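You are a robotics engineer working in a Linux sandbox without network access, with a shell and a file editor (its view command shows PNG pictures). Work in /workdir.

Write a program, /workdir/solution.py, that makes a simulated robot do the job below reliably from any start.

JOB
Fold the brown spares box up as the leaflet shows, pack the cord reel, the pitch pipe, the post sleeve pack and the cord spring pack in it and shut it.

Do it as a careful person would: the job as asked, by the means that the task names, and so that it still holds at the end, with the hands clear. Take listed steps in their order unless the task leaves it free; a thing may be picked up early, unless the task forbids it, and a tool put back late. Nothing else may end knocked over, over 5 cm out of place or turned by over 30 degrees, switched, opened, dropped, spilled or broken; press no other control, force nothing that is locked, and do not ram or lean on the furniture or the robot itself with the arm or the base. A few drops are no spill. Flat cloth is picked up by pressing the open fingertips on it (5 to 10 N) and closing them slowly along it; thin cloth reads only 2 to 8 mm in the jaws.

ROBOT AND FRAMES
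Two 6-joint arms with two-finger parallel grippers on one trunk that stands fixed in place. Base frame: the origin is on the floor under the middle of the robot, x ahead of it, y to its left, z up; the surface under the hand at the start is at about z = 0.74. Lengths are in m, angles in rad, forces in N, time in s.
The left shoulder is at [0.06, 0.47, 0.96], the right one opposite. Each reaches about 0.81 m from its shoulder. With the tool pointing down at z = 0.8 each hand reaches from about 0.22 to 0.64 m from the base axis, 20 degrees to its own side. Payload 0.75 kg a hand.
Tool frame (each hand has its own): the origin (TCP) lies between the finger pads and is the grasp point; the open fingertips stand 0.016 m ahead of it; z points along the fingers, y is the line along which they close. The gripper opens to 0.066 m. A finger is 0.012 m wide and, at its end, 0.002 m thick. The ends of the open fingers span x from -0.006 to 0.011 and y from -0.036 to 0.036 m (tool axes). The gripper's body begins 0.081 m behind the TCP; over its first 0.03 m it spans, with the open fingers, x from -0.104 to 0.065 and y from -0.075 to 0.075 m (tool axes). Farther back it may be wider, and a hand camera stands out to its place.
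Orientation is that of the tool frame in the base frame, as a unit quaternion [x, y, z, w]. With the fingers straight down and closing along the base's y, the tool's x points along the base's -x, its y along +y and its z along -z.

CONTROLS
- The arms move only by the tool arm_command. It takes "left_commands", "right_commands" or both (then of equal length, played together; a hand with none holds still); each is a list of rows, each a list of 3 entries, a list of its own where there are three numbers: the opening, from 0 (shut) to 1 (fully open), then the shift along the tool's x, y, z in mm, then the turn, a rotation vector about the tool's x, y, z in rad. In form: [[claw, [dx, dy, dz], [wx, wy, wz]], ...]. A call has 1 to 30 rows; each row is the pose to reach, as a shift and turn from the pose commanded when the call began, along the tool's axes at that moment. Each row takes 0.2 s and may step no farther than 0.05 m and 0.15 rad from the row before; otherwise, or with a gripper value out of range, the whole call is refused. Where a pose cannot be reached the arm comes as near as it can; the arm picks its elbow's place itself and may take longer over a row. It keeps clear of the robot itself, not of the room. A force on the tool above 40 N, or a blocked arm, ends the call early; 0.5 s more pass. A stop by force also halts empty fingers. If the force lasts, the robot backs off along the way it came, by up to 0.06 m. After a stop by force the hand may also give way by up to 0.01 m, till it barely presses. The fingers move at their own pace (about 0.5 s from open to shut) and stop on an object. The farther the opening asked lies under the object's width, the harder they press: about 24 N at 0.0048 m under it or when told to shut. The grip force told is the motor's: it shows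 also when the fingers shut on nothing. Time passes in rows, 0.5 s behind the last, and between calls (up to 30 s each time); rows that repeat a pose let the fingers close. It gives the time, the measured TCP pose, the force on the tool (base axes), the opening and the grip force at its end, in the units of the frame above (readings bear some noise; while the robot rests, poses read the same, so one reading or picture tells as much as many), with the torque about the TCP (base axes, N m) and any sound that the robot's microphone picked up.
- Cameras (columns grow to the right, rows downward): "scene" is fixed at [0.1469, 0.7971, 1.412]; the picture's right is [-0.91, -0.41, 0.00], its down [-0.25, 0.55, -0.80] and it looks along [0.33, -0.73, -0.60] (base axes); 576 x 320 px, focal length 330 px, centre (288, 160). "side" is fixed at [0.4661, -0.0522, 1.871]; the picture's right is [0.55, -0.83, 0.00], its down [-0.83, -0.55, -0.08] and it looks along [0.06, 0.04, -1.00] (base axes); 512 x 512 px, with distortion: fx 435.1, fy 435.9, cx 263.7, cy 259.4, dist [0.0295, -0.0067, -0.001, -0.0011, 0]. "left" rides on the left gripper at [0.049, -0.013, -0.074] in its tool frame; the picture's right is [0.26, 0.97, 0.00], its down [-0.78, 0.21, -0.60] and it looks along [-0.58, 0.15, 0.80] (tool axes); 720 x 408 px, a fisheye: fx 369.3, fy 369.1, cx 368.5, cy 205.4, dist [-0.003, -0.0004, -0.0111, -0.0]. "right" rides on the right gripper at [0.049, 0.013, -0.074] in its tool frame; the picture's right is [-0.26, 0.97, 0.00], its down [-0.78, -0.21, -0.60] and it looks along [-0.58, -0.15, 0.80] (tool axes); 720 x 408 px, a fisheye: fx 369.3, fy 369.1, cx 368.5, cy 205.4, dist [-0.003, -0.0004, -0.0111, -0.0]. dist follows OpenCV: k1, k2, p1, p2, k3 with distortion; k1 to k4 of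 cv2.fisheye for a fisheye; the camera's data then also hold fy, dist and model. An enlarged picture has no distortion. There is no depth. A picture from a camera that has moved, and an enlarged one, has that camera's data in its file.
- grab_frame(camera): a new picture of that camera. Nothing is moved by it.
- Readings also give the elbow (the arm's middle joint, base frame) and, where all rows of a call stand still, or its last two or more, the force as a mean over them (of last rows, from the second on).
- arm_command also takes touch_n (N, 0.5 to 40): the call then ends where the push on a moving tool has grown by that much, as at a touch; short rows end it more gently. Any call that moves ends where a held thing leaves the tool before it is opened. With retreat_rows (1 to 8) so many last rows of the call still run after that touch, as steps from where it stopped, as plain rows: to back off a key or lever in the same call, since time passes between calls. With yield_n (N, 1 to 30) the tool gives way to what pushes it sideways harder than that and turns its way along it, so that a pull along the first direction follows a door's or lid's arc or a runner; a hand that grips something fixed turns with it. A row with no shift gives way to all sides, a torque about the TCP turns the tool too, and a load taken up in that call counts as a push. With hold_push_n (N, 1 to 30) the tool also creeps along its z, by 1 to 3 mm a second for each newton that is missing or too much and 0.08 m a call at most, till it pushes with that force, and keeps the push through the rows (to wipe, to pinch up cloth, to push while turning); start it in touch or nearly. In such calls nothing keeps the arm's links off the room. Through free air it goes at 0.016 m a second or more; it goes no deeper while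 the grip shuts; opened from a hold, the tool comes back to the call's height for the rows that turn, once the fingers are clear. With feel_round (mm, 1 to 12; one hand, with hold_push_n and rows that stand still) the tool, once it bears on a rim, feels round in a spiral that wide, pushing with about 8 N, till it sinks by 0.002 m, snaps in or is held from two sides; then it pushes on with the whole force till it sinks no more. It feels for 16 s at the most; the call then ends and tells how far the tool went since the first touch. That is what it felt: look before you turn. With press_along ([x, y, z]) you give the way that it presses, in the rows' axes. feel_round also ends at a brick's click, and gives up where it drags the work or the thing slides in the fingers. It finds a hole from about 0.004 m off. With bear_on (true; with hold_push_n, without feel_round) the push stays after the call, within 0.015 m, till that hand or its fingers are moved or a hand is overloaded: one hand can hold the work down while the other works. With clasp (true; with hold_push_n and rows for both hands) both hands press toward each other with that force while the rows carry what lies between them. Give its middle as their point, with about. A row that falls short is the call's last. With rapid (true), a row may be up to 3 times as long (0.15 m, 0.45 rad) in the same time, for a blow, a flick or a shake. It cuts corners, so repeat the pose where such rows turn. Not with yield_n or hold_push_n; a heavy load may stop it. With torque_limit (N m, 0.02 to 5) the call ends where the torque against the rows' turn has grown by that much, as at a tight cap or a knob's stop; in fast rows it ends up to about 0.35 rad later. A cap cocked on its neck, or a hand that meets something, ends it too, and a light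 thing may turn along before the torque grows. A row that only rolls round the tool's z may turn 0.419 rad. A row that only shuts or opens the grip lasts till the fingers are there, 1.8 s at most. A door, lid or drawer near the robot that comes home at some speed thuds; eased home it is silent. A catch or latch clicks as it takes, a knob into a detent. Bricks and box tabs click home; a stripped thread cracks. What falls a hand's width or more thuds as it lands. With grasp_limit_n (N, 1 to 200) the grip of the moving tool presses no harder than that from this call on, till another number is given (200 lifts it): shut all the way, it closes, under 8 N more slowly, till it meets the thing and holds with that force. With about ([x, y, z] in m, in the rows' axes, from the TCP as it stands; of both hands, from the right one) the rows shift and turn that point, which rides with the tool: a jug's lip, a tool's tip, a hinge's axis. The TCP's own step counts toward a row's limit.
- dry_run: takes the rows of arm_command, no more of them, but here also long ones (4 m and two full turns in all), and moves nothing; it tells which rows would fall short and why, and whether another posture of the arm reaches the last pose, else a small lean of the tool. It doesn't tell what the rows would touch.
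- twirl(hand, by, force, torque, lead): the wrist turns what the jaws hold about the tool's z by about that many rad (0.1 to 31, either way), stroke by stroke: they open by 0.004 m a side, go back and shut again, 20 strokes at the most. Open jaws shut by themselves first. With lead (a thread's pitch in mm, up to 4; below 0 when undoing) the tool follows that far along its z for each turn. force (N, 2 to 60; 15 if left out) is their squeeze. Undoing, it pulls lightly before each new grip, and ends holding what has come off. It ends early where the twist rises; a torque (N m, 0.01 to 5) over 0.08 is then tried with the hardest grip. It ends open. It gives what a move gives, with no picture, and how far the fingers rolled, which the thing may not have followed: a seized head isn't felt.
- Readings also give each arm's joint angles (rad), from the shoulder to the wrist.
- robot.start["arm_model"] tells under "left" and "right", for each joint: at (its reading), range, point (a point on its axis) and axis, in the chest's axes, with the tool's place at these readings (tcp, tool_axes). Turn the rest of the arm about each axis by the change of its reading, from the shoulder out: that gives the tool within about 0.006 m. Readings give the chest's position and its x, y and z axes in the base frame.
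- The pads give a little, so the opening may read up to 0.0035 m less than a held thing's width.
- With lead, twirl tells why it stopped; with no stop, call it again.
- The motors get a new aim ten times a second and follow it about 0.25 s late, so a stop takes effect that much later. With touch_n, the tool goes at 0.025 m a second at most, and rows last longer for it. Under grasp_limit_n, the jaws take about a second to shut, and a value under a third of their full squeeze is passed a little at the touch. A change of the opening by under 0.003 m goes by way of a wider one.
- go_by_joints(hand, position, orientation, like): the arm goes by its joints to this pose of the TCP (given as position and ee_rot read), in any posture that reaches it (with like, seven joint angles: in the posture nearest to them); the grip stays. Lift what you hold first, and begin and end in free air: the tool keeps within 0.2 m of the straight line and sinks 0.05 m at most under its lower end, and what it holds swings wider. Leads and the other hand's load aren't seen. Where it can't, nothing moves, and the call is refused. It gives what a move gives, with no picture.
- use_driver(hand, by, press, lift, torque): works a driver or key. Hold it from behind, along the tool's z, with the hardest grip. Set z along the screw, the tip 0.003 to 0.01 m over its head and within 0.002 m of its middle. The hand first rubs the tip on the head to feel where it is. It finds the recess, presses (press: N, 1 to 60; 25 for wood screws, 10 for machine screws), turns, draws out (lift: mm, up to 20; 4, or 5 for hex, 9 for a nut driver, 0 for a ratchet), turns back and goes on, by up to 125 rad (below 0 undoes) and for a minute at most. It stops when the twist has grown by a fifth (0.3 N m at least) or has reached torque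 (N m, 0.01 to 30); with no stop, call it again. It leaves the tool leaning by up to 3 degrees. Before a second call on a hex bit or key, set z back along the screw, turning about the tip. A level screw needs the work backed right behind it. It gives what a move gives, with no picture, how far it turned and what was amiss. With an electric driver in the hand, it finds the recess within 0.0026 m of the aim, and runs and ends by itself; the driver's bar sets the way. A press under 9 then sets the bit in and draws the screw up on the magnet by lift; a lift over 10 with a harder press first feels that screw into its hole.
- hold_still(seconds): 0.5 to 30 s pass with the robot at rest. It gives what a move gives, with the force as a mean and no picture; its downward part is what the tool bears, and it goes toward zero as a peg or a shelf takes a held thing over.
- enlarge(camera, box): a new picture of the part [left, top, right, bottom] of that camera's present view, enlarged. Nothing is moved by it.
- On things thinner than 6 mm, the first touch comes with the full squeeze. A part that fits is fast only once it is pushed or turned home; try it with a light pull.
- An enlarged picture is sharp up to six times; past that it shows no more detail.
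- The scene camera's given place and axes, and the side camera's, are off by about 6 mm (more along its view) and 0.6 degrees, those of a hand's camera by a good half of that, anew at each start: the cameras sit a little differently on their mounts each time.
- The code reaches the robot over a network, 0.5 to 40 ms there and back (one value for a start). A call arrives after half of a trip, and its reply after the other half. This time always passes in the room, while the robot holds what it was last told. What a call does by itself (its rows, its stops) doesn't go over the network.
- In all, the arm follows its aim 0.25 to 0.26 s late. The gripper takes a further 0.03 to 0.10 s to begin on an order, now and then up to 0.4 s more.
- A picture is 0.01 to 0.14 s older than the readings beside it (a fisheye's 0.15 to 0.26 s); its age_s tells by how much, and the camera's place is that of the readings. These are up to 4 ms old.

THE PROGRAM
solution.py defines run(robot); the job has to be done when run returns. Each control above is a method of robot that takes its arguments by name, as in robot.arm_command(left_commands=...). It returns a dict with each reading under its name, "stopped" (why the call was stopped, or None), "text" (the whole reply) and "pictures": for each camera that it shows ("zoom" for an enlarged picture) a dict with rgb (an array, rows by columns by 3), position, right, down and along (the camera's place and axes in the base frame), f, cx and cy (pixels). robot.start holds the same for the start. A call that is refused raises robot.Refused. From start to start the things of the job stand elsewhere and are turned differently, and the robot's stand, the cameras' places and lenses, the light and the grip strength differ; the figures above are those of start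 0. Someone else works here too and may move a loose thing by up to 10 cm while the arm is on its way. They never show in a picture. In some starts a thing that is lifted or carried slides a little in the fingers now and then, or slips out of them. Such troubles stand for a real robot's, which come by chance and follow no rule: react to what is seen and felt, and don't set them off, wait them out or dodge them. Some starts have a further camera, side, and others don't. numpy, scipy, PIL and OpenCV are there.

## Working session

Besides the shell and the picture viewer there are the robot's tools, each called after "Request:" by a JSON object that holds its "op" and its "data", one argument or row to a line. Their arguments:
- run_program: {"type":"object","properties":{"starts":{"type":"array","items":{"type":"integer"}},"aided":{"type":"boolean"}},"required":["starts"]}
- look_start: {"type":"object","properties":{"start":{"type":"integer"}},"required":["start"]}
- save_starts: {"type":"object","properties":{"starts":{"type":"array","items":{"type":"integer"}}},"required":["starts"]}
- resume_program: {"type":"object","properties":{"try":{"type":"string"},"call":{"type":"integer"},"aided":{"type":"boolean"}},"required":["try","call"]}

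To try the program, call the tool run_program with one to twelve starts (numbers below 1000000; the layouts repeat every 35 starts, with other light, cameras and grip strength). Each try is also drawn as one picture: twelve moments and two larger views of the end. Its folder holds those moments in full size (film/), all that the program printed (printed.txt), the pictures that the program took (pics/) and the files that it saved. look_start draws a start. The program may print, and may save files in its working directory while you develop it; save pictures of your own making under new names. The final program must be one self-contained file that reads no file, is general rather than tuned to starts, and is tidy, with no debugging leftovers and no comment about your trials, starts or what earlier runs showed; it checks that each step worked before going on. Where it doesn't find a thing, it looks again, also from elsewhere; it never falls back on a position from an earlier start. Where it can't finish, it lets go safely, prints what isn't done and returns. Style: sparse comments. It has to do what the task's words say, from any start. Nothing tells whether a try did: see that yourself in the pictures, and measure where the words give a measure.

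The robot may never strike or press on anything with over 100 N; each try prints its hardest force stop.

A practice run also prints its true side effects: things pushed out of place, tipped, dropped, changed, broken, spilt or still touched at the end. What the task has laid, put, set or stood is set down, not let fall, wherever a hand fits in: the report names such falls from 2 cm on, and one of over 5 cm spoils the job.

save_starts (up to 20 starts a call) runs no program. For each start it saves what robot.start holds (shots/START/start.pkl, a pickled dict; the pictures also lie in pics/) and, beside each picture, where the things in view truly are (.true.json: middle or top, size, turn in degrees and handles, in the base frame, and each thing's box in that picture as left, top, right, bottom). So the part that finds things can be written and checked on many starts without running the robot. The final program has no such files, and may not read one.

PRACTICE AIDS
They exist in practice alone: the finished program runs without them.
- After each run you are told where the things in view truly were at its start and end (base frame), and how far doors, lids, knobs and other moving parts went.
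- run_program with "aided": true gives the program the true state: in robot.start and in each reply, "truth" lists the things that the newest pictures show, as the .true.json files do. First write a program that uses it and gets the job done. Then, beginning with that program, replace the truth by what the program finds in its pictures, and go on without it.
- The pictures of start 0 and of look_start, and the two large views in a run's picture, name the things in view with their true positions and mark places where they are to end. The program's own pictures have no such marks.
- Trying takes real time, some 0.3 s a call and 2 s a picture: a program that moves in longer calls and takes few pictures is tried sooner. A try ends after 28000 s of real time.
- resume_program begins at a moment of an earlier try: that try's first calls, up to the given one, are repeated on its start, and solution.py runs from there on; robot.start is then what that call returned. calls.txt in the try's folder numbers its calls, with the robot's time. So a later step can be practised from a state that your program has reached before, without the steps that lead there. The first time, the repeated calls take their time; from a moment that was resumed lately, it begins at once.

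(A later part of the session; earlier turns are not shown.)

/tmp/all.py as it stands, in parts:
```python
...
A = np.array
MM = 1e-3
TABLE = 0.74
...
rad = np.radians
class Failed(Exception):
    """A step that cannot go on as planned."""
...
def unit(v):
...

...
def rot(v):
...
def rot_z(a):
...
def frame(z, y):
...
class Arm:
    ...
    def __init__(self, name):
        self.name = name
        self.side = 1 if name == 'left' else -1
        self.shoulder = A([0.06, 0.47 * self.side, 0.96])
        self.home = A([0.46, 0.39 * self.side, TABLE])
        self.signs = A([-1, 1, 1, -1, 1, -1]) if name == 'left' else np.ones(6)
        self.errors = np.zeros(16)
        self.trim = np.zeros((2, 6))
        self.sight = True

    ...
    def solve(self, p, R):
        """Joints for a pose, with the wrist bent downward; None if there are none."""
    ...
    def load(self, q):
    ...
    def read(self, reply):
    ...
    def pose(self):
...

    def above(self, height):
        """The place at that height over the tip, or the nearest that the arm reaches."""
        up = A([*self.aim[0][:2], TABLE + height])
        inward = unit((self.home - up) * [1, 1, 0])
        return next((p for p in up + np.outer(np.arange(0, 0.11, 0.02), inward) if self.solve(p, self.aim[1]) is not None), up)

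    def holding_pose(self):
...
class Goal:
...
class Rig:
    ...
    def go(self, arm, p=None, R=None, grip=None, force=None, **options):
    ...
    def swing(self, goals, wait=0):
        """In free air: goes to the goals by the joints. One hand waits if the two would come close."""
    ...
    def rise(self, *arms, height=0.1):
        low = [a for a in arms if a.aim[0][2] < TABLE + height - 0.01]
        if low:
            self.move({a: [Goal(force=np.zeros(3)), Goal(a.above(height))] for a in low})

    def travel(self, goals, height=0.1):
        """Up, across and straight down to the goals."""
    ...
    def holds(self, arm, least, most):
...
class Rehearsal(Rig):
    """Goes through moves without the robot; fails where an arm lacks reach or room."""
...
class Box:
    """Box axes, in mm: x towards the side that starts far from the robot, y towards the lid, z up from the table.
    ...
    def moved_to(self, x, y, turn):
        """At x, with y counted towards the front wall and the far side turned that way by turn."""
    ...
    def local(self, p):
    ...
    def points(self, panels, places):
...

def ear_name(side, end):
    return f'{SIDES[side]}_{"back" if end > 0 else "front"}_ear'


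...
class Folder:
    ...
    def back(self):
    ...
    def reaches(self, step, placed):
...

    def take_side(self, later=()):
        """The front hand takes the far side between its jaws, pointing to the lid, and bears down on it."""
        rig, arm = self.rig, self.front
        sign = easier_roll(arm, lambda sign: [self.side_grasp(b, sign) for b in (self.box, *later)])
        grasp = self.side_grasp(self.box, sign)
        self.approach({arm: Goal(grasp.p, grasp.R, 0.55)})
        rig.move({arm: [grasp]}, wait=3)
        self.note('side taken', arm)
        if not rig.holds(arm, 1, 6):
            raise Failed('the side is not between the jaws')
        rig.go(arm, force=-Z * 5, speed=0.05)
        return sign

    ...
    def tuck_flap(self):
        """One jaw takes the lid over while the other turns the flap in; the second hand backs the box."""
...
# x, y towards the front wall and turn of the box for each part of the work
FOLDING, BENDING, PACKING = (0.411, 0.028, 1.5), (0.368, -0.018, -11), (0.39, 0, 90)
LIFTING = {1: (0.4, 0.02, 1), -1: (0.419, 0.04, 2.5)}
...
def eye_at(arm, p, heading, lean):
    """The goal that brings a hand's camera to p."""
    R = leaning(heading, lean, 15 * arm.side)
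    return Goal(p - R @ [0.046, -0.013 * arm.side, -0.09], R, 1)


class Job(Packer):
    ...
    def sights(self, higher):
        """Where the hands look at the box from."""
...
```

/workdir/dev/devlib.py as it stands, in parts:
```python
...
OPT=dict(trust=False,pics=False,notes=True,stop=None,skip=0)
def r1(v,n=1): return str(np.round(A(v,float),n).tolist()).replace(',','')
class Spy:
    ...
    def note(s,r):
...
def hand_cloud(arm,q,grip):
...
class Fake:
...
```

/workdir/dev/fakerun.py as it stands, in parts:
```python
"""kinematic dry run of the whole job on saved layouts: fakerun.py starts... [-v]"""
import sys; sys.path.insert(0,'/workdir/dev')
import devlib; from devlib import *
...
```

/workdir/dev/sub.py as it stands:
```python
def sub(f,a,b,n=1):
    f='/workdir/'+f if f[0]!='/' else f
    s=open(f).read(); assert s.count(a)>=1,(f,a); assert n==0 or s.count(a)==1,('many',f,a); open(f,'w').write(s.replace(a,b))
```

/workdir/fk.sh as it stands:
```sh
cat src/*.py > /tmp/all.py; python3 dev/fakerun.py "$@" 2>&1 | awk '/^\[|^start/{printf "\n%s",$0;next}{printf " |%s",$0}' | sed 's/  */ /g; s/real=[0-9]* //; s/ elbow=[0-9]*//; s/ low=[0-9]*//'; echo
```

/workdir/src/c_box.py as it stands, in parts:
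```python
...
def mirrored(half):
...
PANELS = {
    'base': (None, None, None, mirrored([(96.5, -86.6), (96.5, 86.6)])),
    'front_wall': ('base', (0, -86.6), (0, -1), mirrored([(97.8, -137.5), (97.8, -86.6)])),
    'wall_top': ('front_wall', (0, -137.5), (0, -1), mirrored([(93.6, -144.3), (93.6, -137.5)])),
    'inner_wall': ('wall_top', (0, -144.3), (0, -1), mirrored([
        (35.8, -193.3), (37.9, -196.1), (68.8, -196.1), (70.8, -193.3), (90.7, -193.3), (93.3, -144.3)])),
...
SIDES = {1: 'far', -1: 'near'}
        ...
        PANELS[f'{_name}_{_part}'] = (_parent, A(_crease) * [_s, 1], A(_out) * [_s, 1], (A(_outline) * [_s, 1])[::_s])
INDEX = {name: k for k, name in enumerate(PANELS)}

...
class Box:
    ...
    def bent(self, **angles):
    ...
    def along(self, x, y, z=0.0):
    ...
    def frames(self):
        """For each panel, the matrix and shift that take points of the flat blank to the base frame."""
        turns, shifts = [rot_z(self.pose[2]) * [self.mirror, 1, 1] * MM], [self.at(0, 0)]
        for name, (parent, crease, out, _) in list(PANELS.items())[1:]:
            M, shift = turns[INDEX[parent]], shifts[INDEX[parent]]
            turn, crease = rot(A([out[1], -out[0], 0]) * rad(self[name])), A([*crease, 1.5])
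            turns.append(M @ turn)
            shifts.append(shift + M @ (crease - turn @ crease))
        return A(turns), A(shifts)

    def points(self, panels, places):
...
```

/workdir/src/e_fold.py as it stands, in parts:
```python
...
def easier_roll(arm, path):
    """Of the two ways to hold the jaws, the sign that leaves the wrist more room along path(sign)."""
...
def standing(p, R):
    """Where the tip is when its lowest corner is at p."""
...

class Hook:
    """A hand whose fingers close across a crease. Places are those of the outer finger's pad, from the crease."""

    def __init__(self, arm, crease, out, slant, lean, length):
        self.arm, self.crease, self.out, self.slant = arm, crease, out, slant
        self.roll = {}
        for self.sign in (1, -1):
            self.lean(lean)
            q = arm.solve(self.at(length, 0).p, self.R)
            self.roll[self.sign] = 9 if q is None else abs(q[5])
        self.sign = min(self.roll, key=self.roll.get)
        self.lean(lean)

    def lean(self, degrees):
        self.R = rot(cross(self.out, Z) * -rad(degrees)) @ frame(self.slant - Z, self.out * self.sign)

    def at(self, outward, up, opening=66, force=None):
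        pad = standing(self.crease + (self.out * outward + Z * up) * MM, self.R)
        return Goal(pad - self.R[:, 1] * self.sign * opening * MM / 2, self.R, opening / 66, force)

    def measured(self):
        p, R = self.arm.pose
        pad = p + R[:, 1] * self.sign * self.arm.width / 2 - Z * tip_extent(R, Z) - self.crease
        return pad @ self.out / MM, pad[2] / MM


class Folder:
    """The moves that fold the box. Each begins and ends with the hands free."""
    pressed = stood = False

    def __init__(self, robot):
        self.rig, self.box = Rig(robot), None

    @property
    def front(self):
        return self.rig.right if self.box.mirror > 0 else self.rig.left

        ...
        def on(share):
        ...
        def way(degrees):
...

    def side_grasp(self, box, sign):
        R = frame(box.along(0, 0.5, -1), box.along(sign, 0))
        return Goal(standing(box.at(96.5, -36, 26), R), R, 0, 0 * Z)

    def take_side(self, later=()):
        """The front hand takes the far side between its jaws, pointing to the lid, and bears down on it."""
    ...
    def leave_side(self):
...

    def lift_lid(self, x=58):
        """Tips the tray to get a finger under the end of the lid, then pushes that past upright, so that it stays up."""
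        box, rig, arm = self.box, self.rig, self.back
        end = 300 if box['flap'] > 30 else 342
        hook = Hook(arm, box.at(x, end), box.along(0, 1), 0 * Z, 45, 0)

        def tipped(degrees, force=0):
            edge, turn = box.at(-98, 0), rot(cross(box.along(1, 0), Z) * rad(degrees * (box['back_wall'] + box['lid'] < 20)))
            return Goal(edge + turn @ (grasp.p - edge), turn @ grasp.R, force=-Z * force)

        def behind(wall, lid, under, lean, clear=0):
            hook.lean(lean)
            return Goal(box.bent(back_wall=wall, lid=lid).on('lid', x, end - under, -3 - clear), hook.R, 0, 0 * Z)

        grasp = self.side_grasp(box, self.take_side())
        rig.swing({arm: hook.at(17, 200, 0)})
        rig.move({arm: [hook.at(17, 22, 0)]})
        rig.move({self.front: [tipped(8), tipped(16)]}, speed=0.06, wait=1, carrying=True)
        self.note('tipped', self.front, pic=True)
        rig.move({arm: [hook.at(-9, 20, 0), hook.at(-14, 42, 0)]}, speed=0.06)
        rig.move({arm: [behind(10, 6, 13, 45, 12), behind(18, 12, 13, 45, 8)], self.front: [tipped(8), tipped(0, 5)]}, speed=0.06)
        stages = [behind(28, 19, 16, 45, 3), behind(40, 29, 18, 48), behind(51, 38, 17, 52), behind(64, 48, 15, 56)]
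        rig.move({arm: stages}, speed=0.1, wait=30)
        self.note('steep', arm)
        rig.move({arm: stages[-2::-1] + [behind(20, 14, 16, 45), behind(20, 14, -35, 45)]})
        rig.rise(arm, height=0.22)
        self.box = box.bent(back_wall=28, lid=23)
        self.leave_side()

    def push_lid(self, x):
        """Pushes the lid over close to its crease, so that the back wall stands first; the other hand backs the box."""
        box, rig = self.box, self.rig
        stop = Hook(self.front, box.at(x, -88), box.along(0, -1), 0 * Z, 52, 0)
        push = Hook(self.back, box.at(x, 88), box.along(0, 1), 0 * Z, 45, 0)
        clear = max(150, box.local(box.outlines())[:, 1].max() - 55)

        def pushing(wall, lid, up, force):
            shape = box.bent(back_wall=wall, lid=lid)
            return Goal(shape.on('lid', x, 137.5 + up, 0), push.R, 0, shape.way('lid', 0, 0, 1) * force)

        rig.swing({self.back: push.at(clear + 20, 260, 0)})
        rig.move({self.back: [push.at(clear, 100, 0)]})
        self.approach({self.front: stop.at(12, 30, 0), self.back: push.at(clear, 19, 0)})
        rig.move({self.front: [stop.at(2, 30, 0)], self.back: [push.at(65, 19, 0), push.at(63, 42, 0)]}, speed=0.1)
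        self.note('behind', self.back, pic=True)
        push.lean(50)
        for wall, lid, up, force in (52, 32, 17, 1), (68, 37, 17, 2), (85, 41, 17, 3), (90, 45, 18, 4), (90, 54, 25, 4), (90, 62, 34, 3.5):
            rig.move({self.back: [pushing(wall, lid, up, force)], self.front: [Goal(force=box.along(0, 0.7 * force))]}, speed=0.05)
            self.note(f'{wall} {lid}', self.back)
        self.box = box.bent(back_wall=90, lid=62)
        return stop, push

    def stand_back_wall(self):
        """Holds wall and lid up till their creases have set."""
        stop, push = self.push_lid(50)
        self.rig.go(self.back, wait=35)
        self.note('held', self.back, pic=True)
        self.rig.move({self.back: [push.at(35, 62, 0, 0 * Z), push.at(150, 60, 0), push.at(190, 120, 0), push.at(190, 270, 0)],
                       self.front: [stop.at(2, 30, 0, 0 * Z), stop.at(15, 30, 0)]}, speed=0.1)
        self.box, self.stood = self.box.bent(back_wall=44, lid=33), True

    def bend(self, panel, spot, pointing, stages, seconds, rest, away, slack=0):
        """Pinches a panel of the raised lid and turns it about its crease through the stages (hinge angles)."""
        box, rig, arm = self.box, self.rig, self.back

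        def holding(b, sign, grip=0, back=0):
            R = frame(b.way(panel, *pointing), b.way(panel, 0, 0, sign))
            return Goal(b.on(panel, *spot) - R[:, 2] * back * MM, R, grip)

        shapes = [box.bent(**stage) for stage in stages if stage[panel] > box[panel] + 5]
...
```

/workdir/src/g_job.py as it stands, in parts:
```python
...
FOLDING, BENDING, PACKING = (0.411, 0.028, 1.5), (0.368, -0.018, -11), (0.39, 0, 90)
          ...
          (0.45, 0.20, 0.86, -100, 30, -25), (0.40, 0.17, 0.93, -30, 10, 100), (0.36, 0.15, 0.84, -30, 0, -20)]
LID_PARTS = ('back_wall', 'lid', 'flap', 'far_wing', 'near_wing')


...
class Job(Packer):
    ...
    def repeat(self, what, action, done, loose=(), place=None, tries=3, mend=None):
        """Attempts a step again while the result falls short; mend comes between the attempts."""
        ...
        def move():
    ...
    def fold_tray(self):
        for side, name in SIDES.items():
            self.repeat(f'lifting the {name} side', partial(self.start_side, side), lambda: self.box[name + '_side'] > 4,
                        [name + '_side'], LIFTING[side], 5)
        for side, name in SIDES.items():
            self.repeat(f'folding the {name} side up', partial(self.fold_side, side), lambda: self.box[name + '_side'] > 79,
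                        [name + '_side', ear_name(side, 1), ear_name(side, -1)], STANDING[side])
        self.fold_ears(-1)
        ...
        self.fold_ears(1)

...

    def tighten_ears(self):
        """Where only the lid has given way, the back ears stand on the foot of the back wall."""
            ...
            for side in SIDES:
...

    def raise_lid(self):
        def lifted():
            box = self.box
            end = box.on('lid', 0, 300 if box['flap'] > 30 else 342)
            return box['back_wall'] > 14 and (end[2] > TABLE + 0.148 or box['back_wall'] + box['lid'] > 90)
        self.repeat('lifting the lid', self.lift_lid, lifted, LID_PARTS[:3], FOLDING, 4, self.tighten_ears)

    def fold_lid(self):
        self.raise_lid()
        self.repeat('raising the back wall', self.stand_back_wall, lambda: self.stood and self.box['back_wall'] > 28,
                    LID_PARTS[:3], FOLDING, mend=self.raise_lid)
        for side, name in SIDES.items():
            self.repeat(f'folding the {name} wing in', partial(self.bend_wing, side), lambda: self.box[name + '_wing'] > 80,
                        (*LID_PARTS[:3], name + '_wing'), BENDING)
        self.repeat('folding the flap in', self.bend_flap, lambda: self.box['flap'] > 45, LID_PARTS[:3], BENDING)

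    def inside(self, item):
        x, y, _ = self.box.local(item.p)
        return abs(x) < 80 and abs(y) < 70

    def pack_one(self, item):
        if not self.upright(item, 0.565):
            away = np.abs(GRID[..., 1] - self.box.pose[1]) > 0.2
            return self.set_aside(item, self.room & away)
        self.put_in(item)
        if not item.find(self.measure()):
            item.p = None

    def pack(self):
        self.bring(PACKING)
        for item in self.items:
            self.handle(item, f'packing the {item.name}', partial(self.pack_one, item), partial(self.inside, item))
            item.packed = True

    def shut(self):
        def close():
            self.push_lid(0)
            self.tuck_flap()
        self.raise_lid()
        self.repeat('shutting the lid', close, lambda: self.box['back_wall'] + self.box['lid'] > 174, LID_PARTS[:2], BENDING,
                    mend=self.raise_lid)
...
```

```bash
cd /workdir; cp -r src dev/old/src_078; cat > /tmp/e.py <<'EOF'
import sys; sys.path.insert(0,'/workdir/dev')
from sub import sub
sub('src/c_box.py',"'base': (None, None, None, mirrored(","'base': ('table', (-98, 0), (1, 0), mirrored(")
sub('src/c_box.py','''        turns, shifts = [rot_z(self.pose[2]) * [self.mirror, 1, 1] * MM], [self.at(0, 0)]
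        for name, (parent, crease, out, _) in list(PANELS.items())[1:]:
            M, shift = turns[INDEX[parent]], shifts[INDEX[parent]]
            turn, crease = rot(A([out[1], -out[0], 0]) * rad(self[name])), A([*crease, 1.5])
            turns.append(M @ turn)
            shifts.append(shift + M @ (crease - turn @ crease))
        return A(turns), A(shifts)
''','''        frames = {'table': (rot_z(self.pose[2]) * [self.mirror, 1, 1] * MM, self.at(0, 0))}
        for name, (parent, crease, out, _) in PANELS.items():
            M, shift = frames[parent]
            turn, crease = rot(A([out[1], -out[0], 0]) * rad(self[name])), A([*crease, 1.5])
            frames[name] = M @ turn, shift + M @ (crease - turn @ crease)
        return [A([frames[name][k] for name in PANELS]) for k in (0, 1)]
''')
s=open('/workdir/src/e_fold.py').read()
a=s.index("    def lift_lid(self"); b=s.index("    def push_lid(self")
s=s[:a]+'''    def raise_lid(self):
        """Draws lid and back wall up by the flap and holds them till their creases have set. The tray is tipped to free a flat lid."""
        box, rig, arm = self.box, self.rig, self.back
        wall, lid, flap = (box[name] for name in LID_PARTS[:3])
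        first = box.bent(base=np.clip(18 - 1.2 * wall - lid, 0, 18), flap=max(flap, 32 - wall - lid))
        if flap > 30:
            stages = [(0, max(wall, 50), max(lid, 22), 45), (0, 72, 26, 32)]
        else:
            stages = [(9, 0, 15, 22), (0, 3, 25, 10), (0, 20, 32, 0), (0, 42, 35, 0), (0, 64, 37, -8), (0, 86, 38, -20)]
        shapes = [box.bent(base=t, back_wall=w, lid=l, flap=f) for t, w, l, f in stages if w + l > wall + lid]
        rest = box.bent(back_wall=45, lid=19)

        def holding(b, sign, grip=0, back=0):
            return pinching(b, 'flap', (45, 322), (0, -1), sign, grip, back)

        def side(b, force=0):
            return self.side_grasp(b, held, force)

        held = self.take_side()
        sign = easier_roll(arm, lambda sign: [holding(b, sign) for b in [first] + shapes])
        ready = holding(first, sign, 0.9, 60)
        over = first.on('flap', 45, 322) - first.bent(flap=flap).on('flap', 45, 322)
        rig.swing({arm: Goal(ready.p + Z * 0.1, ready.R, 0.9)})
        if first['base']:
            rig.move({self.front: [side(box.bent(base=first['base'] * share)) for share in (0.5, 1)]}, speed=0.06, carrying=True)
        rig.move({arm: [Goal(ready.p - over), Goal(holding(first, sign).p - over)]})
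        self.note('before', arm, pic=True)
        rig.move({arm: [Goal(grip=0.3), holding(first, sign)]}, speed=0.03, wait=3)
        self.note('pinched', arm, pic=True)
        if not rig.holds(arm, 1, 12):
            raise Failed('the flap is not between the jaws')
        for b in shapes:
            rig.move({arm: [holding(b, sign)], self.front: [side(b, 0 if b['base'] else 6)]}, speed=0.08)
            self.note(f'{b["back_wall"]}', arm, pic=True)
        rig.go(arm, wait=35)
        self.note('held', arm, pic=True)
        rig.move({arm: [holding(b, sign) for b in shapes[-2::-1] if b['back_wall'] > 55] + [holding(rest, sign)]}, speed=0.1)
        rig.move({arm: [Goal(grip=0.6)]}, wait=2)
        rig.move({arm: [holding(rest, sign, 0.6, 45)]})
        self.note('free', arm, pic=True)
        self.box = rest
        rig.rise(arm, height=0.28)
        self.leave_side()

'''+s[b:]
a=s.index("    def stand_back_wall(self"); b=s.index("    def bend(self")
s=s[:a]+s[b:]
open('/workdir/src/e_fold.py','w').write(s)
sub('src/e_fold.py','''    def side_grasp(self, box, sign):
        R = frame(box.along(0, 0.5, -1), box.along(sign, 0))
        return Goal(standing(box.at(96.5, -36, 26), R), R, 0, 0 * Z)
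''','''    def side_grasp(self, box, sign, force=0):
        R = frame(box.way('base', 0, 0.5, -1), box.way('base', sign, 0))
        return Goal(box.on('base', 96.5, -36, 28.5), R, 0, -Z * force)
''')
sub('src/e_fold.py','''            R = frame(b.way(panel, *pointing), b.way(panel, 0, 0, sign))
            return Goal(b.on(panel, *spot) - R[:, 2] * back * MM, R, grip)
''','''            return pinching(b, panel, spot, pointing, sign, grip, back)
''')
sub('src/e_fold.py','''class Hook:''','''def pinching(box, panel, spot, pointing, sign, grip, back):
    """The goal of jaws that lie either side of a panel, drawn back from the spot by so many mm."""
    R = frame(box.way(panel, *pointing), box.way(panel, 0, 0, sign))
    return Goal(box.on(panel, *spot) - R[:, 2] * back * MM, R, grip)


class Hook:''')
sub('src/e_fold.py',"    pressed = stood = False","    pressed = False")
sub('src/e_fold.py',"        return stop, push\n","")
s=open('/workdir/src/g_job.py').read()
a=s.index("    def tighten_ears(self"); b=s.index("        for side, name in SIDES.items():\n            self.repeat(f'folding the {name} wing")
s=s[:a]+'''    def stand_lid(self):
        def standing_up():
            return self.box['back_wall'] > 25 and self.box.on('lid', 0, 300)[2] > TABLE + 0.152
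        self.repeat('raising the back wall and the lid', self.raise_lid, standing_up, LID_PARTS[:3], FOLDING, 4)

    def fold_lid(self):
        self.stand_lid()
'''+s[b:]
s=s.replace("        self.raise_lid()\n        self.repeat('shutting","        self.stand_lid()\n        self.repeat('shutting").replace("mend=self.raise_lid","mend=self.stand_lid")
s=s.replace("LID_PARTS = ('back_wall', 'lid', 'flap', 'far_wing', 'near_wing')\n","")
open('/workdir/src/g_job.py','w').write(s)
sub('src/c_box.py',"INDEX = {","LID_PARTS = ('back_wall', 'lid', 'flap', 'far_wing', 'near_wing')\nINDEX = {")
EOF
python3 /tmp/e.py; ./fk.sh 1 0 | grep -A3 "raising\|FAILED\|Error" | cut -c1-250
```

```text
[224] t=454 moving the box into reach |FAILED moving the box into reach it did not stay as it was put
start 0 | handsS=90 plat=89 -foot=-447 q4=48 box=99
[12] t=34 setting the pitch pipe aside | pitch pipe [0.64 0.28] -> [0.57 0.32] lean 10 tilt 0 turn 1 | hands=144 plat=148 -foot=-675 q4=77 box=95 handsS=160
[24] t=49 setting the cord spring pack aside | cord spring pack [0.67 -0.34] -> [0.58 -0.37] lean 10 tilt 0 turn -1 | hands=999 plat=148 -foot=-702 q4=83 box=107 handsS=999
--
[224] t=451 moving the box into reach |FAILED moving the box into reach it did not stay as it was put
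```

```bash
cd /workdir; cat > dev/reach.py <<'EOF'
import sys; sys.path.insert(0,'/workdir/dev')
import devlib; from devlib import *
OPT['notes']=False
def mkjob(mirror,place,**ang):
    d=pickle.load(open('/workdir/shots/1/start.pkl','rb')); job=Job(Spy(Fake(d))); job.rig.job=job
    b=Box([0.4,0,0 if mirror>0 else np.pi]).moved_to(*place).bent(**ang); job.box=b
    job.rig.swing(job.sights(0)); return job
TRAY=dict(front_wall=90,wall_top=90,inner_wall=90,far_side=90,near_side=90,far_front_ear=90,near_front_ear=90,far_back_ear=92,near_back_ear=92)
def why(job,step):
    rig=job.rig; job.rig=Rehearsal(rig); box=job.box
    try: step(); return 'ok'
    except Failed as f: return str(f)+' @'+[l.line for l in traceback.extract_tb(f.__traceback__)][1][:0]+str([l.lineno for l in traceback.extract_tb(f.__traceback__)][1:])
    finally: job.rig=rig; job.box=box
def chart(mirror,step,xs,ys,turns,**ang):
    job=mkjob(mirror,FOLDING,**ang); b=job.box
    for t in turns:
        print('turn',t,' '.join(f'{y*1000:4.0f}' for y in ys))
        for x in xs: print(f'  {x:.3f}',' '.join('   #' if job.reaches(partial(step,job),b.moved_to(x,y,t)) else '   .' for y in ys))
EOF
cat src/*.py > /tmp/all.py; python3 - <<'EOF'
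import sys; sys.path.insert(0,'/workdir/dev')
from reach import *
for m in 1,-1:
    job=mkjob(m,FOLDING,**TRAY); print(why(job,job.raise_lid))
    b=job.box; a=job.back
    for t,w,l,f in [(18,0,0,32),(9, 0, 15, 22), (0, 3, 25, 10), (0, 20, 32, 0), (0, 42, 35, 0), (0, 64, 37, -8), (0, 86, 38, -20)]:
        s=b.bent(base=t,back_wall=w,lid=l,flap=f)
        for sg in 1,-1:
            g=pinching(s,'flap',(45,322),(0,-1),sg,0,0); q=a.solve(g.p,g.R); print(t,w,l,f,sg,r1(b.local(g.p),0),None if q is None else r1(q,2))
EOF
```

```text
the left hand does not reach [0.462 0.219 0.904] @[1256, 324, 272]
18 0 0 32 1 [34.0 319.0 57.0] [0.01 0.61 2.05 -1.44 1.04 -1.76]
18 0 0 32 -1 [34.0 319.0 57.0] [0.01 0.62 2.02 -1.43 1.04 1.36]
9 0 15 22 1 [35.0 312.0 78.0] [-0.04 0.52 2.0 -1.25 1.0 -2.13]
9 0 15 22 -1 [35.0 312.0 78.0] [-0.04 0.53 1.98 -1.24 1.0 0.99]
0 3 25 10 1 [45.0 298.0 94.0] [-0.08 0.53 1.87 -1.11 1.07 -2.45]
0 3 25 10 -1 [45.0 298.0 94.0] [-0.08 0.55 1.84 -1.11 1.08 0.68]
0 20 32 0 1 [45.0 248.0 164.0] None
0 20 32 0 -1 [45.0 248.0 164.0] [-0.28 0.36 1.71 -0.77 1.03 0.14]
0 42 35 0 1 [45.0 166.0 215.0] [-0.62 0.48 1.2 -0.19 1.34 2.58]
0 42 35 0 -1 [45.0 166.0 215.0] [-0.61 0.5 1.17 -0.19 1.35 -0.56]
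0 64 37 -8 1 [45.0 77.0 229.0] None
0 64 37 -8 -1 [45.0 77.0 229.0] None
0 86 38 -20 1 [45.0 -6.0 208.0] None
0 86 38 -20 -1 [45.0 -6.0 208.0] None
the right hand does not reach [ 0.458 -0.062  0.966] @[1256, 324, 272]
18 0 0 32 1 [34.0 319.0 57.0] [-0.01 0.62 2.02 1.43 1.04 -1.36]
18 0 0 32 -1 [34.0 319.0 57.0] [-0.01 0.61 2.05 1.44 1.04 1.76]
9 0 15 22 1 [35.0 312.0 78.0] [0.04 0.53 1.98 1.24 1.0 -0.99]
9 0 15 22 -1 [35.0 312.0 78.0] [0.04 0.52 2.0 1.25 1.0 2.13]
0 3 25 10 1 [45.0 298.0 94.0] [0.08 0.55 1.84 1.11 1.08 -0.68]
0 3 25 10 -1 [45.0 298.0 94.0] [0.08 0.53 1.87 1.11 1.07 2.45]
0 20 32 0 1 [45.0 248.0 164.0] [0.28 0.36 1.71 0.77 1.03 -0.14]
0 20 32 0 -1 [45.0 248.0 164.0] None
0 42 35 0 1 [45.0 166.0 215.0] [0.61 0.5 1.17 0.19 1.35 0.56]
0 42 35 0 -1 [45.0 166.0 215.0] [0.62 0.48 1.2 0.19 1.34 -2.58]
0 64 37 -8 1 [45.0 77.0 229.0] None
0 64 37 -8 -1 [45.0 77.0 229.0] None
0 86 38 -20 1 [45.0 -6.0 208.0] None
0 86 38 -20 -1 [45.0 -6.0 208.0] None
```

```bash
cd /workdir; python3 - <<'EOF'
import sys; sys.path.insert(0,'/workdir/dev')
from sub import sub
sub('src/e_fold.py',"(0, 20, 32, 0), (0, 42, 35, 0), (0, 64, 37, -8), (0, 86, 38, -20)]","(0, 20, 32, -4), (0, 42, 35, -18), (0, 64, 37, -32), (0, 86, 38, FE)]")
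sub('src/e_fold.py',"'flap', (45, 322), (0, -1), sign","'flap', (PX, 322), (PP, -1), sign")
sub('src/e_fold.py',"first.on('flap', 45, 322) - first.bent(flap=flap).on('flap', 45, 322)","first.on('flap', PX, 322) - first.bent(flap=flap).on('flap', PX, 322)")
sub('src/e_fold.py',"def ear_name","FE, PX, PP = -45, 45, 0.3\n\n\ndef ear_name")
EOF
cat src/*.py > /tmp/all.py; python3 - <<'EOF'
import sys; sys.path.insert(0,'/workdir/dev')
from reach import *
for fe,px,pp in (-45,45,0.3),(-45,45,0.5),(-35,45,0.5):
    devlib.FE,devlib.PX,devlib.PP=fe,px,pp; print(fe,px,pp)
    chart(-1,Job.raise_lid,np.arange(0.36,0.43,0.015),np.arange(-0.03,0.07,0.015),(-10,1),**TRAY)
EOF
```

```text
-45 45 0.3
turn -10  -30  -15    0   15   30   45   60
  0.360    .    .    .    .    .    .    .
  0.375    #    #    #    #    #    #    .
  0.390    #    #    #    #    #    #    .
  0.405    .    #    #    #    #    .    .
  0.420    .    .    #    #    .    .    .
turn 1  -30  -15    0   15   30   45   60
  0.360    #    #    #    #    #    #    #
  0.375    #    #    #    #    #    #    .
  0.390    #    #    #    #    #    #    .
  0.405    #    #    #    #    #    .    .
  0.420    #    #    #    #    .    .    .
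-45 45 0.5
turn -10  -30  -15    0   15   30   45   60
  0.360    .    .    .    .    .    .    .
  0.375    .    .    .    .    .    .    .
  0.390    .    .    .    .    .    .    .
  0.405    .    .    .    .    .    .    .
  0.420    .    .    .    .    .    .    .
turn 1  -30  -15    0   15   30   45   60
  0.360    #    #    #    #    #    #    #
  0.375    #    #    #    #    #    #    #
  0.390    #    #    #    #    #    #    #
  0.405    #    #    #    #    #    #    #
  0.420    #    #    #    #    #    #    .
-35 45 0.5
turn -10  -30  -15    0   15   30   45   60
  0.360    .    .    .    .    .    .    .
  0.375    .    .    .    .    .    .    .
  0.390    .    .    .    .    .    .    .
  0.405    .    .    .    .    .    .    .
  0.420    .    .    .    .    .    .    .
turn 1  -30  -15    0   15   30   45   60
  0.360    #    #    #    #    #    #    .
  0.375    #    #    #    #    #    .    .
  0.390    #    #    #    #    #    .    .
  0.405    #    #    #    #    .    .    .
  0.420    #    #    #    .    .    .    .
```

```bash
cd /workdir; python3 - <<'EOF'
import sys; sys.path.insert(0,'/workdir/dev')
from reach import *
devlib.FE,devlib.PX,devlib.PP=-45,45,0.35
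xs=np.arange(0.35,0.401,0.01); ys=np.arange(-0.04,0.021,0.01)
job=mkjob(-1,FOLDING,**TRAY); b=job.box
up=b.bent(back_wall=44,lid=19,flap=-22); up2=b.bent(back_wall=40,lid=19,flap=0,far_wing=90,near_wing=90); up3=up2.bent(flap=62)
def close(): job.push_lid(0); job.tuck_flap()
steps=[('r',job.raise_lid,b),('f',partial(job.bend_wing,1),up),('n',partial(job.bend_wing,-1),up),('l',job.bend_flap,up2),('c',close,up3),('R',job.raise_lid,up3.bent(back_wall=30,lid=10))]
for t in -12,-8,-4,0:
    print('turn',t,' '.join(f'{y*1000:6.0f}' for y in ys))
    for x in xs: print(f'  {x:.3f} ',' '.join(''.join(c if job.reaches(s,bb.moved_to(x,y,t)) else '.' for c,s,bb in steps) for y in ys))
EOF
```

```text
turn -12    -40    -30    -20    -10      0     10     20
  0.350  .fnlcR .fnlc. .fnlc. .fnlc. .fnlc. .fnlc. .fnlc.
  0.360  .fnlc. .fnlc. .fnlc. .fnlc. .fnlc. .fnlc. .fnlc.
  0.370  .fnlc. .fnlc. .fnlc. .fnlc. .fnlc. .fnlc. .fnlc.
  0.380  .fnlc. .fnlc. .fnlc. .fnlc. .fnlc. .fnlc. .fnlc.
  0.390  ....c. ....c. rfnlc. rfnlc. rfnlc. rfnlc. rfnlc.
  0.400  ....c. ....c. ....c. rfnlc. rfnlc. rfnlc. rfnlc.
turn -8    -40    -30    -20    -10      0     10     20
  0.350  .fnlcR .fnlcR .fnlc. .fnlc. .fnlc. .fnlc. .fnlc.
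  0.360  rfnlcR rfnlc. rfnlc. rfnlc. rfnlc. rfnlc. rfnlc.
  0.370  rfnlcR rfnlc. rfnlc. rfnlc. rfnlc. rfnlc. rfnlc.
  0.380  rfnlc. rfnlc. rfnlc. rfnlc. rfnlc. rfnlc. rfnlc.
  0.390  rfnlc. rfnlc. rfnlc. rfnlc. rfnlc. rfnlc. rfnlc.
  0.400  ....c. rfnlc. rfnlc. rfnlc. rfnlc. rfnlc. rfnlc.
turn -4    -40    -30    -20    -10      0     10     20
  0.350  rfnlcR rfnlcR rfnlc. rfnlc. rfnlc. rfnlc. rfnlc.
  0.360  rfnlcR rfnlcR rfnlc. rfnlc. rfnlc. rfnlc. rfnlc.
  0.370  rfnlcR rfnlc. rfnlc. rfnlc. rfnlc. rfnlc. rfnlc.
  0.380  rfnlcR rfnlc. rfnlc. rfnlc. rfnlc. r.nlc. r.nlc.
  0.390  r.nlc. r.nlc. r.nlc. r.nlc. r.nlc. r.nlc. r.nlc.
  0.400  r.nlc. r.nlc. r.nlc. r.nlc. r.nlc. r.nlc. r.nlc.
turn 0    -40    -30    -20    -10      0     10     20
  0.350  rfnlcR rfnlcR rfnlcR rfnlc. rfnlc. rfnlc. r.nlc.
  0.360  r.nlcR r.nlcR r.nlc. r.nlc. r.nlc. r.nlc. r.nlc.
  0.370  r.nlcR r.nlcR r.nlc. r.nlc. r.nlc. r.nlc. r.nlc.
  0.380  r.nlcR r.nlc. r.nlc. r.nlc. r.nlc. r.nlc. r.nlc.
  0.390  r.nlc. r.nlc. r.nlc. r.nlc. r.nlc. r.nlc. r.nlc.
  0.400  r.nlc. r.nlc. r.nlc. r.nlc. r.nlc. r.nlc. r.nlc.
```

```bash
cd /workdir; python3 - <<'EOF'
import sys; sys.path.insert(0,'/workdir/dev')
from sub import sub
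sub('src/e_fold.py',"FE, PX, PP = -45, 45, 0.3\n\n\n","")
sub('src/e_fold.py',"FE)]","-45)]")
sub('src/e_fold.py',"(PX, 322), (PP, -1)","spot, (0.35, -1)")
sub('src/e_fold.py',"first.on('flap', PX, 322) - first.bent(flap=flap).on('flap', PX, 322)","first.on('flap', *spot) - first.bent(flap=flap).on('flap', *spot)")
sub('src/e_fold.py',"        rest = box.bent(back_wall=45, lid=19)\n","        rest = box.bent(back_wall=45, lid=19, flap=flap - 10 if flap > 30 else -22)\n        spot = (50 if first['base'] else -30, 322)\n")
sub('src/e_fold.py',"flap=max(flap, 32 - wall - lid)","flap=max(flap, 42 - wall - lid)")
sub('src/e_fold.py',"(9, 0, 15, 22), (0, 3, 25, 10)","(9, 0, 15, 28), (0, 3, 25, 12)")
sub('src/g_job.py',"(0.368, -0.018, -11)","(0.372, -0.015, -8)")
sub('src/g_job.py',"standing_up, LID_PARTS[:3], FOLDING","standing_up, LID_PARTS[:3], BENDING")
EOF
cat src/*.py > /tmp/all.py; python3 - <<'EOF'
import sys; sys.path.insert(0,'/workdir/dev')
from reach import *
for m in -1,1:
    job=mkjob(m,BENDING,**TRAY); b=job.box; rig=job.rig
    print(why(job,job.raise_lid))
    up3=b.bent(back_wall=30,lid=10,flap=62,far_wing=90,near_wing=90); print(job.reaches(job.raise_lid,up3),job.reaches(job.raise_lid,b.bent(back_wall=5,lid=20)))
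    job.approach=lambda g,height=0.1:rig.travel(g,height)
    def note(tag,arm,**k):
        C={a:hand_cloud(a,a.aim_q,a.grip) for a in rig.arms}; P=b.local(C[job.back]); low=P[P[:,2]<32]
        print(tag,r1(b.local(job.back.aim[0]),0),'minz %.0f'%P[:,2].min(),(r1(low.min(0),0),r1(low.max(0),0)) if len(low) else '','hands %.0f'%(cKDTree(C[job.front]).query(C[job.back])[0].min()*1000),
          'front-lid %.0f'%(cKDTree(b.bent(back_wall=86,lid=42,flap=-45).points(*CLOUD)[np.isin(CLOUD[0],[INDEX[n] for n in LID_PARTS])]).query(C[job.front])[0].min()*1000),r1(job.back.aim_q,2))
    job.note=note; job.raise_lid()
EOF
```

```text
ok
False True
side taken [1.0 170.0 286.0] minz 285  hands 183 front-lid 2 [0.81 0.22 1.35 -0.05 1.65 -0.88]
before [43.0 322.0 47.0] minz 22 ('[-8.0 340.0 22.0]', '[55.0 435.0 32.0]') hands 323 front-lid 3 [-0.03 0.49 2.69 2.33 1.08 -2.22]
pinched [38.0 316.0 61.0] minz 45  hands 328 front-lid 3 [0.0 0.42 2.72 2.34 1.04 -2.18]
0.0 [39.0 311.0 81.0] minz 75  hands 317 front-lid 1 [0.03 0.23 2.67 2.13 0.8 -1.79]
3.0 [50.0 298.0 95.0] minz 91  hands 294 front-lid 2 [0.03 0.19 2.56 1.84 0.75 -1.36]
20.0 [50.0 249.0 163.0] minz 161  hands 236 front-lid 2 [0.3 -0.08 2.42 1.32 0.46 -0.56]
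42.0 [50.0 172.0 213.0] minz 210  hands 165 front-lid 2 [0.62 -0.05 2.08 0.26 0.5 0.67]
64.0 [50.0 86.0 227.0] minz 225  hands 93 front-lid 2 [0.84 0.2 1.66 -0.12 0.8 1.1]
86.0 [50.0 3.0 209.0] minz 206  hands 21 front-lid 2 [0.97 0.55 1.14 -0.24 1.14 1.2]
held [50.0 3.0 209.0] minz 206  hands 21 front-lid 2 [0.97 0.55 1.14 -0.24 1.14 1.2]
free [35.0 242.0 227.0] minz 209  hands 229 front-lid 2 [0.3 -0.26 2.4 1.17 0.57 -0.3]
ok
False True
side taken [1.0 170.0 286.0] minz 285  hands 183 front-lid 2 [-0.81 0.22 1.35 0.05 1.65 0.88]
before [43.0 322.0 47.0] minz 22 ('[-8.0 340.0 22.0]', '[55.0 435.0 32.0]') hands 323 front-lid 3 [0.03 0.49 2.69 -2.33 1.08 2.22]
pinched [38.0 316.0 61.0] minz 45  hands 328 front-lid 3 [-0.0 0.42 2.72 -2.34 1.04 2.18]
0.0 [39.0 311.0 81.0] minz 75  hands 317 front-lid 1 [-0.03 0.23 2.67 -2.13 0.8 1.79]
3.0 [50.0 298.0 95.0] minz 91  hands 294 front-lid 2 [-0.03 0.19 2.56 -1.84 0.75 1.36]
20.0 [50.0 249.0 163.0] minz 161  hands 236 front-lid 2 [-0.3 -0.08 2.42 -1.32 0.46 0.56]
42.0 [50.0 172.0 213.0] minz 210  hands 165 front-lid 2 [-0.62 -0.05 2.08 -0.26 0.5 -0.67]
64.0 [50.0 86.0 227.0] minz 225  hands 93 front-lid 2 [-0.84 0.2 1.66 0.12 0.8 -1.1]
86.0 [50.0 3.0 209.0] minz 206  hands 21 front-lid 2 [-0.97 0.55 1.14 0.24 1.14 -1.2]
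held [50.0 3.0 209.0] minz 206  hands 21 front-lid 2 [-0.97 0.55 1.14 0.24 1.14 -1.2]
free [35.0 242.0 227.0] minz 209  hands 229 front-lid 2 [-0.3 -0.26 2.4 -1.17 0.57 0.3]
```

```bash
cd /workdir; python3 - <<'EOF'
import sys; sys.path.insert(0,'/workdir/dev')
from reach import *
for m in -1,1:
    job=mkjob(m,BENDING,**TRAY); b=job.box; rig=job.rig; a=job.front
    L=cKDTree(b.bent(back_wall=86,lid=42,flap=-45).points(*CLOUD)[np.isin(CLOUD[0],[INDEX[n] for n in LID_PARTS])])
    for pl in BENDING,FOLDING,PACKING:
      for sg in 1,-1:
        bb=b.moved_to(*pl)
        for t in 0,18:
            g=job.side_grasp(bb.bent(base=t),sg); q=a.solve(g.p,g.R)
            print(m,pl,sg,t,None if q is None else (r1(q,2),'lid %.0f'%(L.query(hand_cloud(a,q,0))[0].min()*1000),'cam y %.0f'%bb.local(g.p+g.R@[-.1,0,-.12])[1]))
EOF
```

```text
-1 (0.372, -0.015, -8) 1 0 ('[-0.72 1.0 0.95 -0.47 0.98 1.21]', 'lid 2', 'cam y -0')
-1 (0.372, -0.015, -8) 1 18 ('[-0.8 0.69 1.38 -0.34 0.58 1.22]', 'lid 3', 'cam y -0')
-1 (0.372, -0.015, -8) -1 0 ('[-0.71 0.99 0.97 -0.47 0.97 -1.91]', 'lid 29', 'cam y -179')
-1 (0.372, -0.015, -8) -1 18 ('[-0.79 0.68 1.4 -0.36 0.57 -1.89]', 'lid 10', 'cam y -179')
-1 (0.411, 0.028, 1.5) 1 0 ('[-0.61 0.91 1.13 -0.49 0.88 1.21]', 'lid 44', 'cam y -0')
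-1 (0.411, 0.028, 1.5) 1 18 ('[-0.71 0.63 1.49 -0.31 0.51 1.14]', 'lid 32', 'cam y -0')
-1 (0.411, 0.028, 1.5) -1 0 ('[-0.6 0.9 1.15 -0.49 0.87 -1.92]', 'lid 82', 'cam y -179')
-1 (0.411, 0.028, 1.5) -1 18 ('[-0.7 0.62 1.51 -0.32 0.5 -1.97]', 'lid 60', 'cam y -179')
-1 (0.39, 0, 90) 1 0 ('[-1.08 0.58 1.79 0.7 0.66 -1.61]', 'lid 30', 'cam y -0')
-1 (0.39, 0, 90) 1 18 ('[-1.15 0.66 1.42 0.59 1.21 -1.34]', 'lid 2', 'cam y -0')
-1 (0.39, 0, 90) -1 0 ('[-1.09 0.58 1.8 0.71 0.66 1.51]', 'lid 30', 'cam y -179')
-1 (0.39, 0, 90) -1 18 ('[-1.16 0.66 1.44 0.59 1.2 1.79]', 'lid 1', 'cam y -179')
1 (0.372, -0.015, -8) 1 0 ('[0.71 0.99 0.97 0.47 0.97 1.91]', 'lid 29', 'cam y -179')
1 (0.372, -0.015, -8) 1 18 ('[0.79 0.68 1.4 0.36 0.57 1.89]', 'lid 10', 'cam y -179')
1 (0.372, -0.015, -8) -1 0 ('[0.72 1.0 0.95 0.47 0.98 -1.21]', 'lid 2', 'cam y -0')
1 (0.372, -0.015, -8) -1 18 ('[0.8 0.69 1.38 0.34 0.58 -1.22]', 'lid 3', 'cam y -0')
1 (0.411, 0.028, 1.5) 1 0 ('[0.6 0.9 1.15 0.49 0.87 1.92]', 'lid 82', 'cam y -179')
1 (0.411, 0.028, 1.5) 1 18 ('[0.7 0.62 1.51 0.32 0.5 1.97]', 'lid 60', 'cam y -179')
1 (0.411, 0.028, 1.5) -1 0 ('[0.61 0.91 1.13 0.49 0.88 -1.21]', 'lid 44', 'cam y -0')
1 (0.411, 0.028, 1.5) -1 18 ('[0.71 0.63 1.49 0.31 0.51 -1.14]', 'lid 32', 'cam y -0')
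1 (0.39, 0, 90) 1 0 ('[1.09 0.58 1.8 -0.71 0.66 -1.51]', 'lid 30', 'cam y -179')
1 (0.39, 0, 90) 1 18 ('[1.16 0.66 1.44 -0.59 1.2 -1.79]', 'lid 1', 'cam y -179')
1 (0.39, 0, 90) -1 0 ('[1.08 0.58 1.79 -0.7 0.66 1.61]', 'lid 30', 'cam y -0')
1 (0.39, 0, 90) -1 18 ('[1.15 0.66 1.42 -0.59 1.21 1.34]', 'lid 2', 'cam y -0')
```

```bash
cd /workdir; python3 - <<'EOF'
import sys; sys.path.insert(0,'/workdir/dev')
from sub import sub
sub('src/e_fold.py',"def take_side(self, later=()):","def take_side(self, later=(), sign=0):")
sub('src/e_fold.py',"        sign = easier_roll(arm, lambda sign: [self.side_grasp(b, sign) for b in (self.box, *later)])","        sign = sign or easier_roll(arm, lambda sign: [self.side_grasp(b, sign) for b in (self.box, *later)])")
sub('src/e_fold.py',"held = self.take_side()","held = self.take_side(sign=box.mirror)")
sub('src/e_fold.py',"spot, (0.35, -1)","spot, (0.27, -1)")
sub('src/e_fold.py',"(0, max(wall, 50), max(lid, 22), 45), (0, 72, 26, 32)","(0, max(wall, 50), max(lid, 22), 38), (0, 70, 26, 20)")
sub('src/g_job.py',"(0.372, -0.015, -8)","(0.373, -0.014, -7)")
EOF
cat src/*.py > /tmp/all.py; python3 - <<'EOF'
import sys; sys.path.insert(0,'/workdir/dev')
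from reach import *
for m in -1,:
    job=mkjob(m,BENDING,**TRAY); b=job.box; rig=job.rig
    print(why(job,job.raise_lid))
    up3=b.bent(back_wall=30,lid=10,flap=62,far_wing=90,near_wing=90); print(job.reaches(job.raise_lid,up3),job.reaches(job.raise_lid,b.bent(back_wall=5,lid=20)))
    job.approach=lambda g,height=0.1:rig.travel(g,height)
    def note(tag,arm,**k):
        if isinstance(job.rig,Rehearsal): return
        C={a:hand_cloud(a,a.aim_q,a.grip) for a in rig.arms}; P=b.local(C[job.back]); low=P[P[:,2]<32]
        print(tag,r1(b.local(job.back.aim[0]),0),'minz %.0f'%P[:,2].min(),(r1(low.min(0),0),r1(low.max(0),0)) if len(low) else '','hands %.0f'%(cKDTree(C[job.front]).query(C[job.back])[0].min()*1000),
          'front-lid %.0f'%(cKDTree(b.bent(back_wall=86,lid=42,flap=-45).points(*CLOUD)[np.isin(CLOUD[0],[INDEX[n] for n in LID_PARTS])]).query(C[job.front])[0].min()*1000),r1(job.back.aim_q,2))
    job.note=note; job.raise_lid()
    job.box=up3; print(why(job,job.raise_lid))
    job.box=up3; job.raise_lid()
EOF
```

```text
ok
True True
side taken [1.0 170.0 286.0] minz 285  hands 227 front-lid 29 [0.81 0.23 1.33 -0.05 1.65 -0.9]
before [43.0 322.0 47.0] minz 22 ('[11.0 341.0 22.0]', '[55.0 392.0 32.0]') hands 334 front-lid 10 [-0.06 0.45 2.62 2.16 0.97 -2.09]
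pinched [38.0 316.0 61.0] minz 49  hands 349 front-lid 10 [-0.03 0.38 2.65 2.16 0.94 -2.05]
0.0 [39.0 311.0 81.0] minz 77  hands 338 front-lid 16 [0.0 0.23 2.59 1.91 0.77 -1.61]
3.0 [50.0 298.0 95.0] minz 92  hands 319 front-lid 29 [0.01 0.22 2.47 1.64 0.78 -1.2]
20.0 [50.0 249.0 163.0] minz 161  hands 269 front-lid 29 [0.26 -0.03 2.35 1.19 0.57 -0.48]
42.0 [50.0 172.0 213.0] minz 210  hands 206 front-lid 29 [0.58 -0.01 2.02 0.39 0.6 0.51]
64.0 [50.0 86.0 227.0] minz 225  hands 135 front-lid 29 [0.8 0.22 1.6 0.0 0.86 0.97]
86.0 [50.0 3.0 209.0] minz 207  hands 58 front-lid 29 [0.94 0.58 1.07 -0.15 1.2 1.12]
held [50.0 3.0 209.0] minz 207  hands 58 front-lid 29 [0.94 0.58 1.07 -0.15 1.2 1.12]
free [38.0 242.0 227.0] minz 210  hands 271 front-lid 29 [0.25 -0.19 2.32 1.11 0.7 -0.3]
ok
side taken [38.0 242.0 280.0] minz 263  hands 294 front-lid 29 [0.25 -0.27 2.2 0.93 0.8 -0.05]
before [-30.0 251.0 153.0] minz 145  hands 225 front-lid 29 [0.9 0.06 2.07 -0.38 1.08 1.19]
pinched [-30.0 251.0 153.0] minz 151  hands 225 front-lid 29 [0.9 0.06 2.07 -0.38 1.08 1.19]
50.0 [-30.0 162.0 216.0] minz 214  hands 179 front-lid 29 [1.04 0.3 1.53 -0.38 1.53 1.18]
70.0 [-30.0 78.0 231.0] minz 228  hands 127 front-lid 29 [1.12 0.67 0.9 -0.42 1.9 1.11]
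held [-30.0 78.0 231.0] minz 228  hands 127 front-lid 29 [1.12 0.67 0.9 -0.42 1.9 1.11]
free [-42.0 166.0 242.0] minz 231  hands 194 front-lid 29 [1.08 0.32 1.44 -0.41 1.71 1.15]
```

```bash
cd /workdir; python3 - <<'EOF'
import sys; sys.path.insert(0,'/workdir/dev')
from sub import sub
sub('src/b_arm.py','''    def above(self, height):
        """The place at that height over the tip, or the nearest that the arm reaches."""
        up = A([*self.aim[0][:2], TABLE + height])
        inward = unit((self.home - up) * [1, 1, 0])
        return next((p for p in up + np.outer(np.arange(0, 0.11, 0.02), inward) if self.solve(p, self.aim[1]) is not None), up)
''','''    def within_reach(self, p, R):
        """The place itself, or the nearest at that height that the arm reaches."""
        places = p + np.outer(np.arange(0, 0.21, 0.02), unit((self.home - p) * [1, 1, 0]))
        return next((place for place in places if self.solve(place, R) is not None), p)
''')
sub('src/b_arm.py',"Goal(a.above(height))]","Goal(a.within_reach(A([*a.aim[0][:2], TABLE + height]), a.aim[1]))]")
sub('src/b_arm.py',"self.home = A([0.46, 0.39 * self.side, TABLE])","self.home = A([0.42, 0.39 * self.side, TABLE])") if 0 else None
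sub('src/g_job.py',"Goal(p - R @ [0.046, -0.013 * arm.side, -0.09], R, 1)","Goal(arm.within_reach(p - R @ [0.046, -0.013 * arm.side, -0.09], R), R, 1)")
EOF
cat src/*.py > /tmp/all.py; python3 - <<'EOF'
import sys; sys.path.insert(0,'/workdir/dev')
from reach import *
job=mkjob(-1,FOLDING,**TRAY); b=job.box.bent(back_wall=45,lid=20)
for t in -30,-15,0,15,30:
    print('turn',t)
    for x in np.arange(0.32,0.5,0.03):
        s=''
        for y in np.arange(-0.1,0.13,0.03):
            job.box=b.moved_to(x,y,t); G=job.sights(0); s+=' '+''.join('#' if a.solve(g.p,g.R) is not None else '.' for a,g in G.items())
        print('  %.2f'%x,s)
EOF
```

```text
turn -30
  0.32  ## ## ## ## ## ## ## ##
  0.35  ## ## ## ## ## ## ## ##
  0.38  ## ## ## ## ## ## ## ##
  0.41  ## ## ## ## ## ## ## ##
  0.44  ## ## ## ## ## ## ## ##
  0.47  ## ## ## ## ## ## ## ##
turn -15
  0.32  ## ## ## ## ## ## ## ##
  0.35  ## ## ## ## ## ## ## ##
  0.38  ## ## ## ## ## ## ## ##
  0.41  ## ## ## ## ## ## ## ##
  0.44  ## ## ## ## ## ## ## ##
  0.47  ## ## ## ## ## ## ## ##
turn 0
  0.32  ## ## ## ## ## ## ## ##
  0.35  ## ## ## ## ## ## ## ##
  0.38  ## ## ## ## ## ## ## ##
  0.41  ## ## ## ## ## ## ## ##
  0.44  ## ## ## ## ## ## ## ##
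  0.47  ## ## ## ## ## ## ## ##
turn 15
  0.32  ## ## ## ## ## ## ## ##
  0.35  ## ## ## ## ## ## ## ##
  0.38  ## ## ## ## ## ## ## ##
  0.41  ## ## ## ## ## ## ## ##
  0.44  ## ## ## ## ## ## ## ##
  0.47  ## ## ## ## ## ## ## ##
turn 30
  0.32  ## ## ## ## ## ## ## ##
  0.35  ## ## ## ## ## ## ## ##
  0.38  ## ## ## ## ## ## ## ##
  0.41  ## ## ## ## ## ## ## ##
  0.44  ## ## ## ## ## ## ## ##
  0.47  ## ## ## ## ## ## ## ##
```

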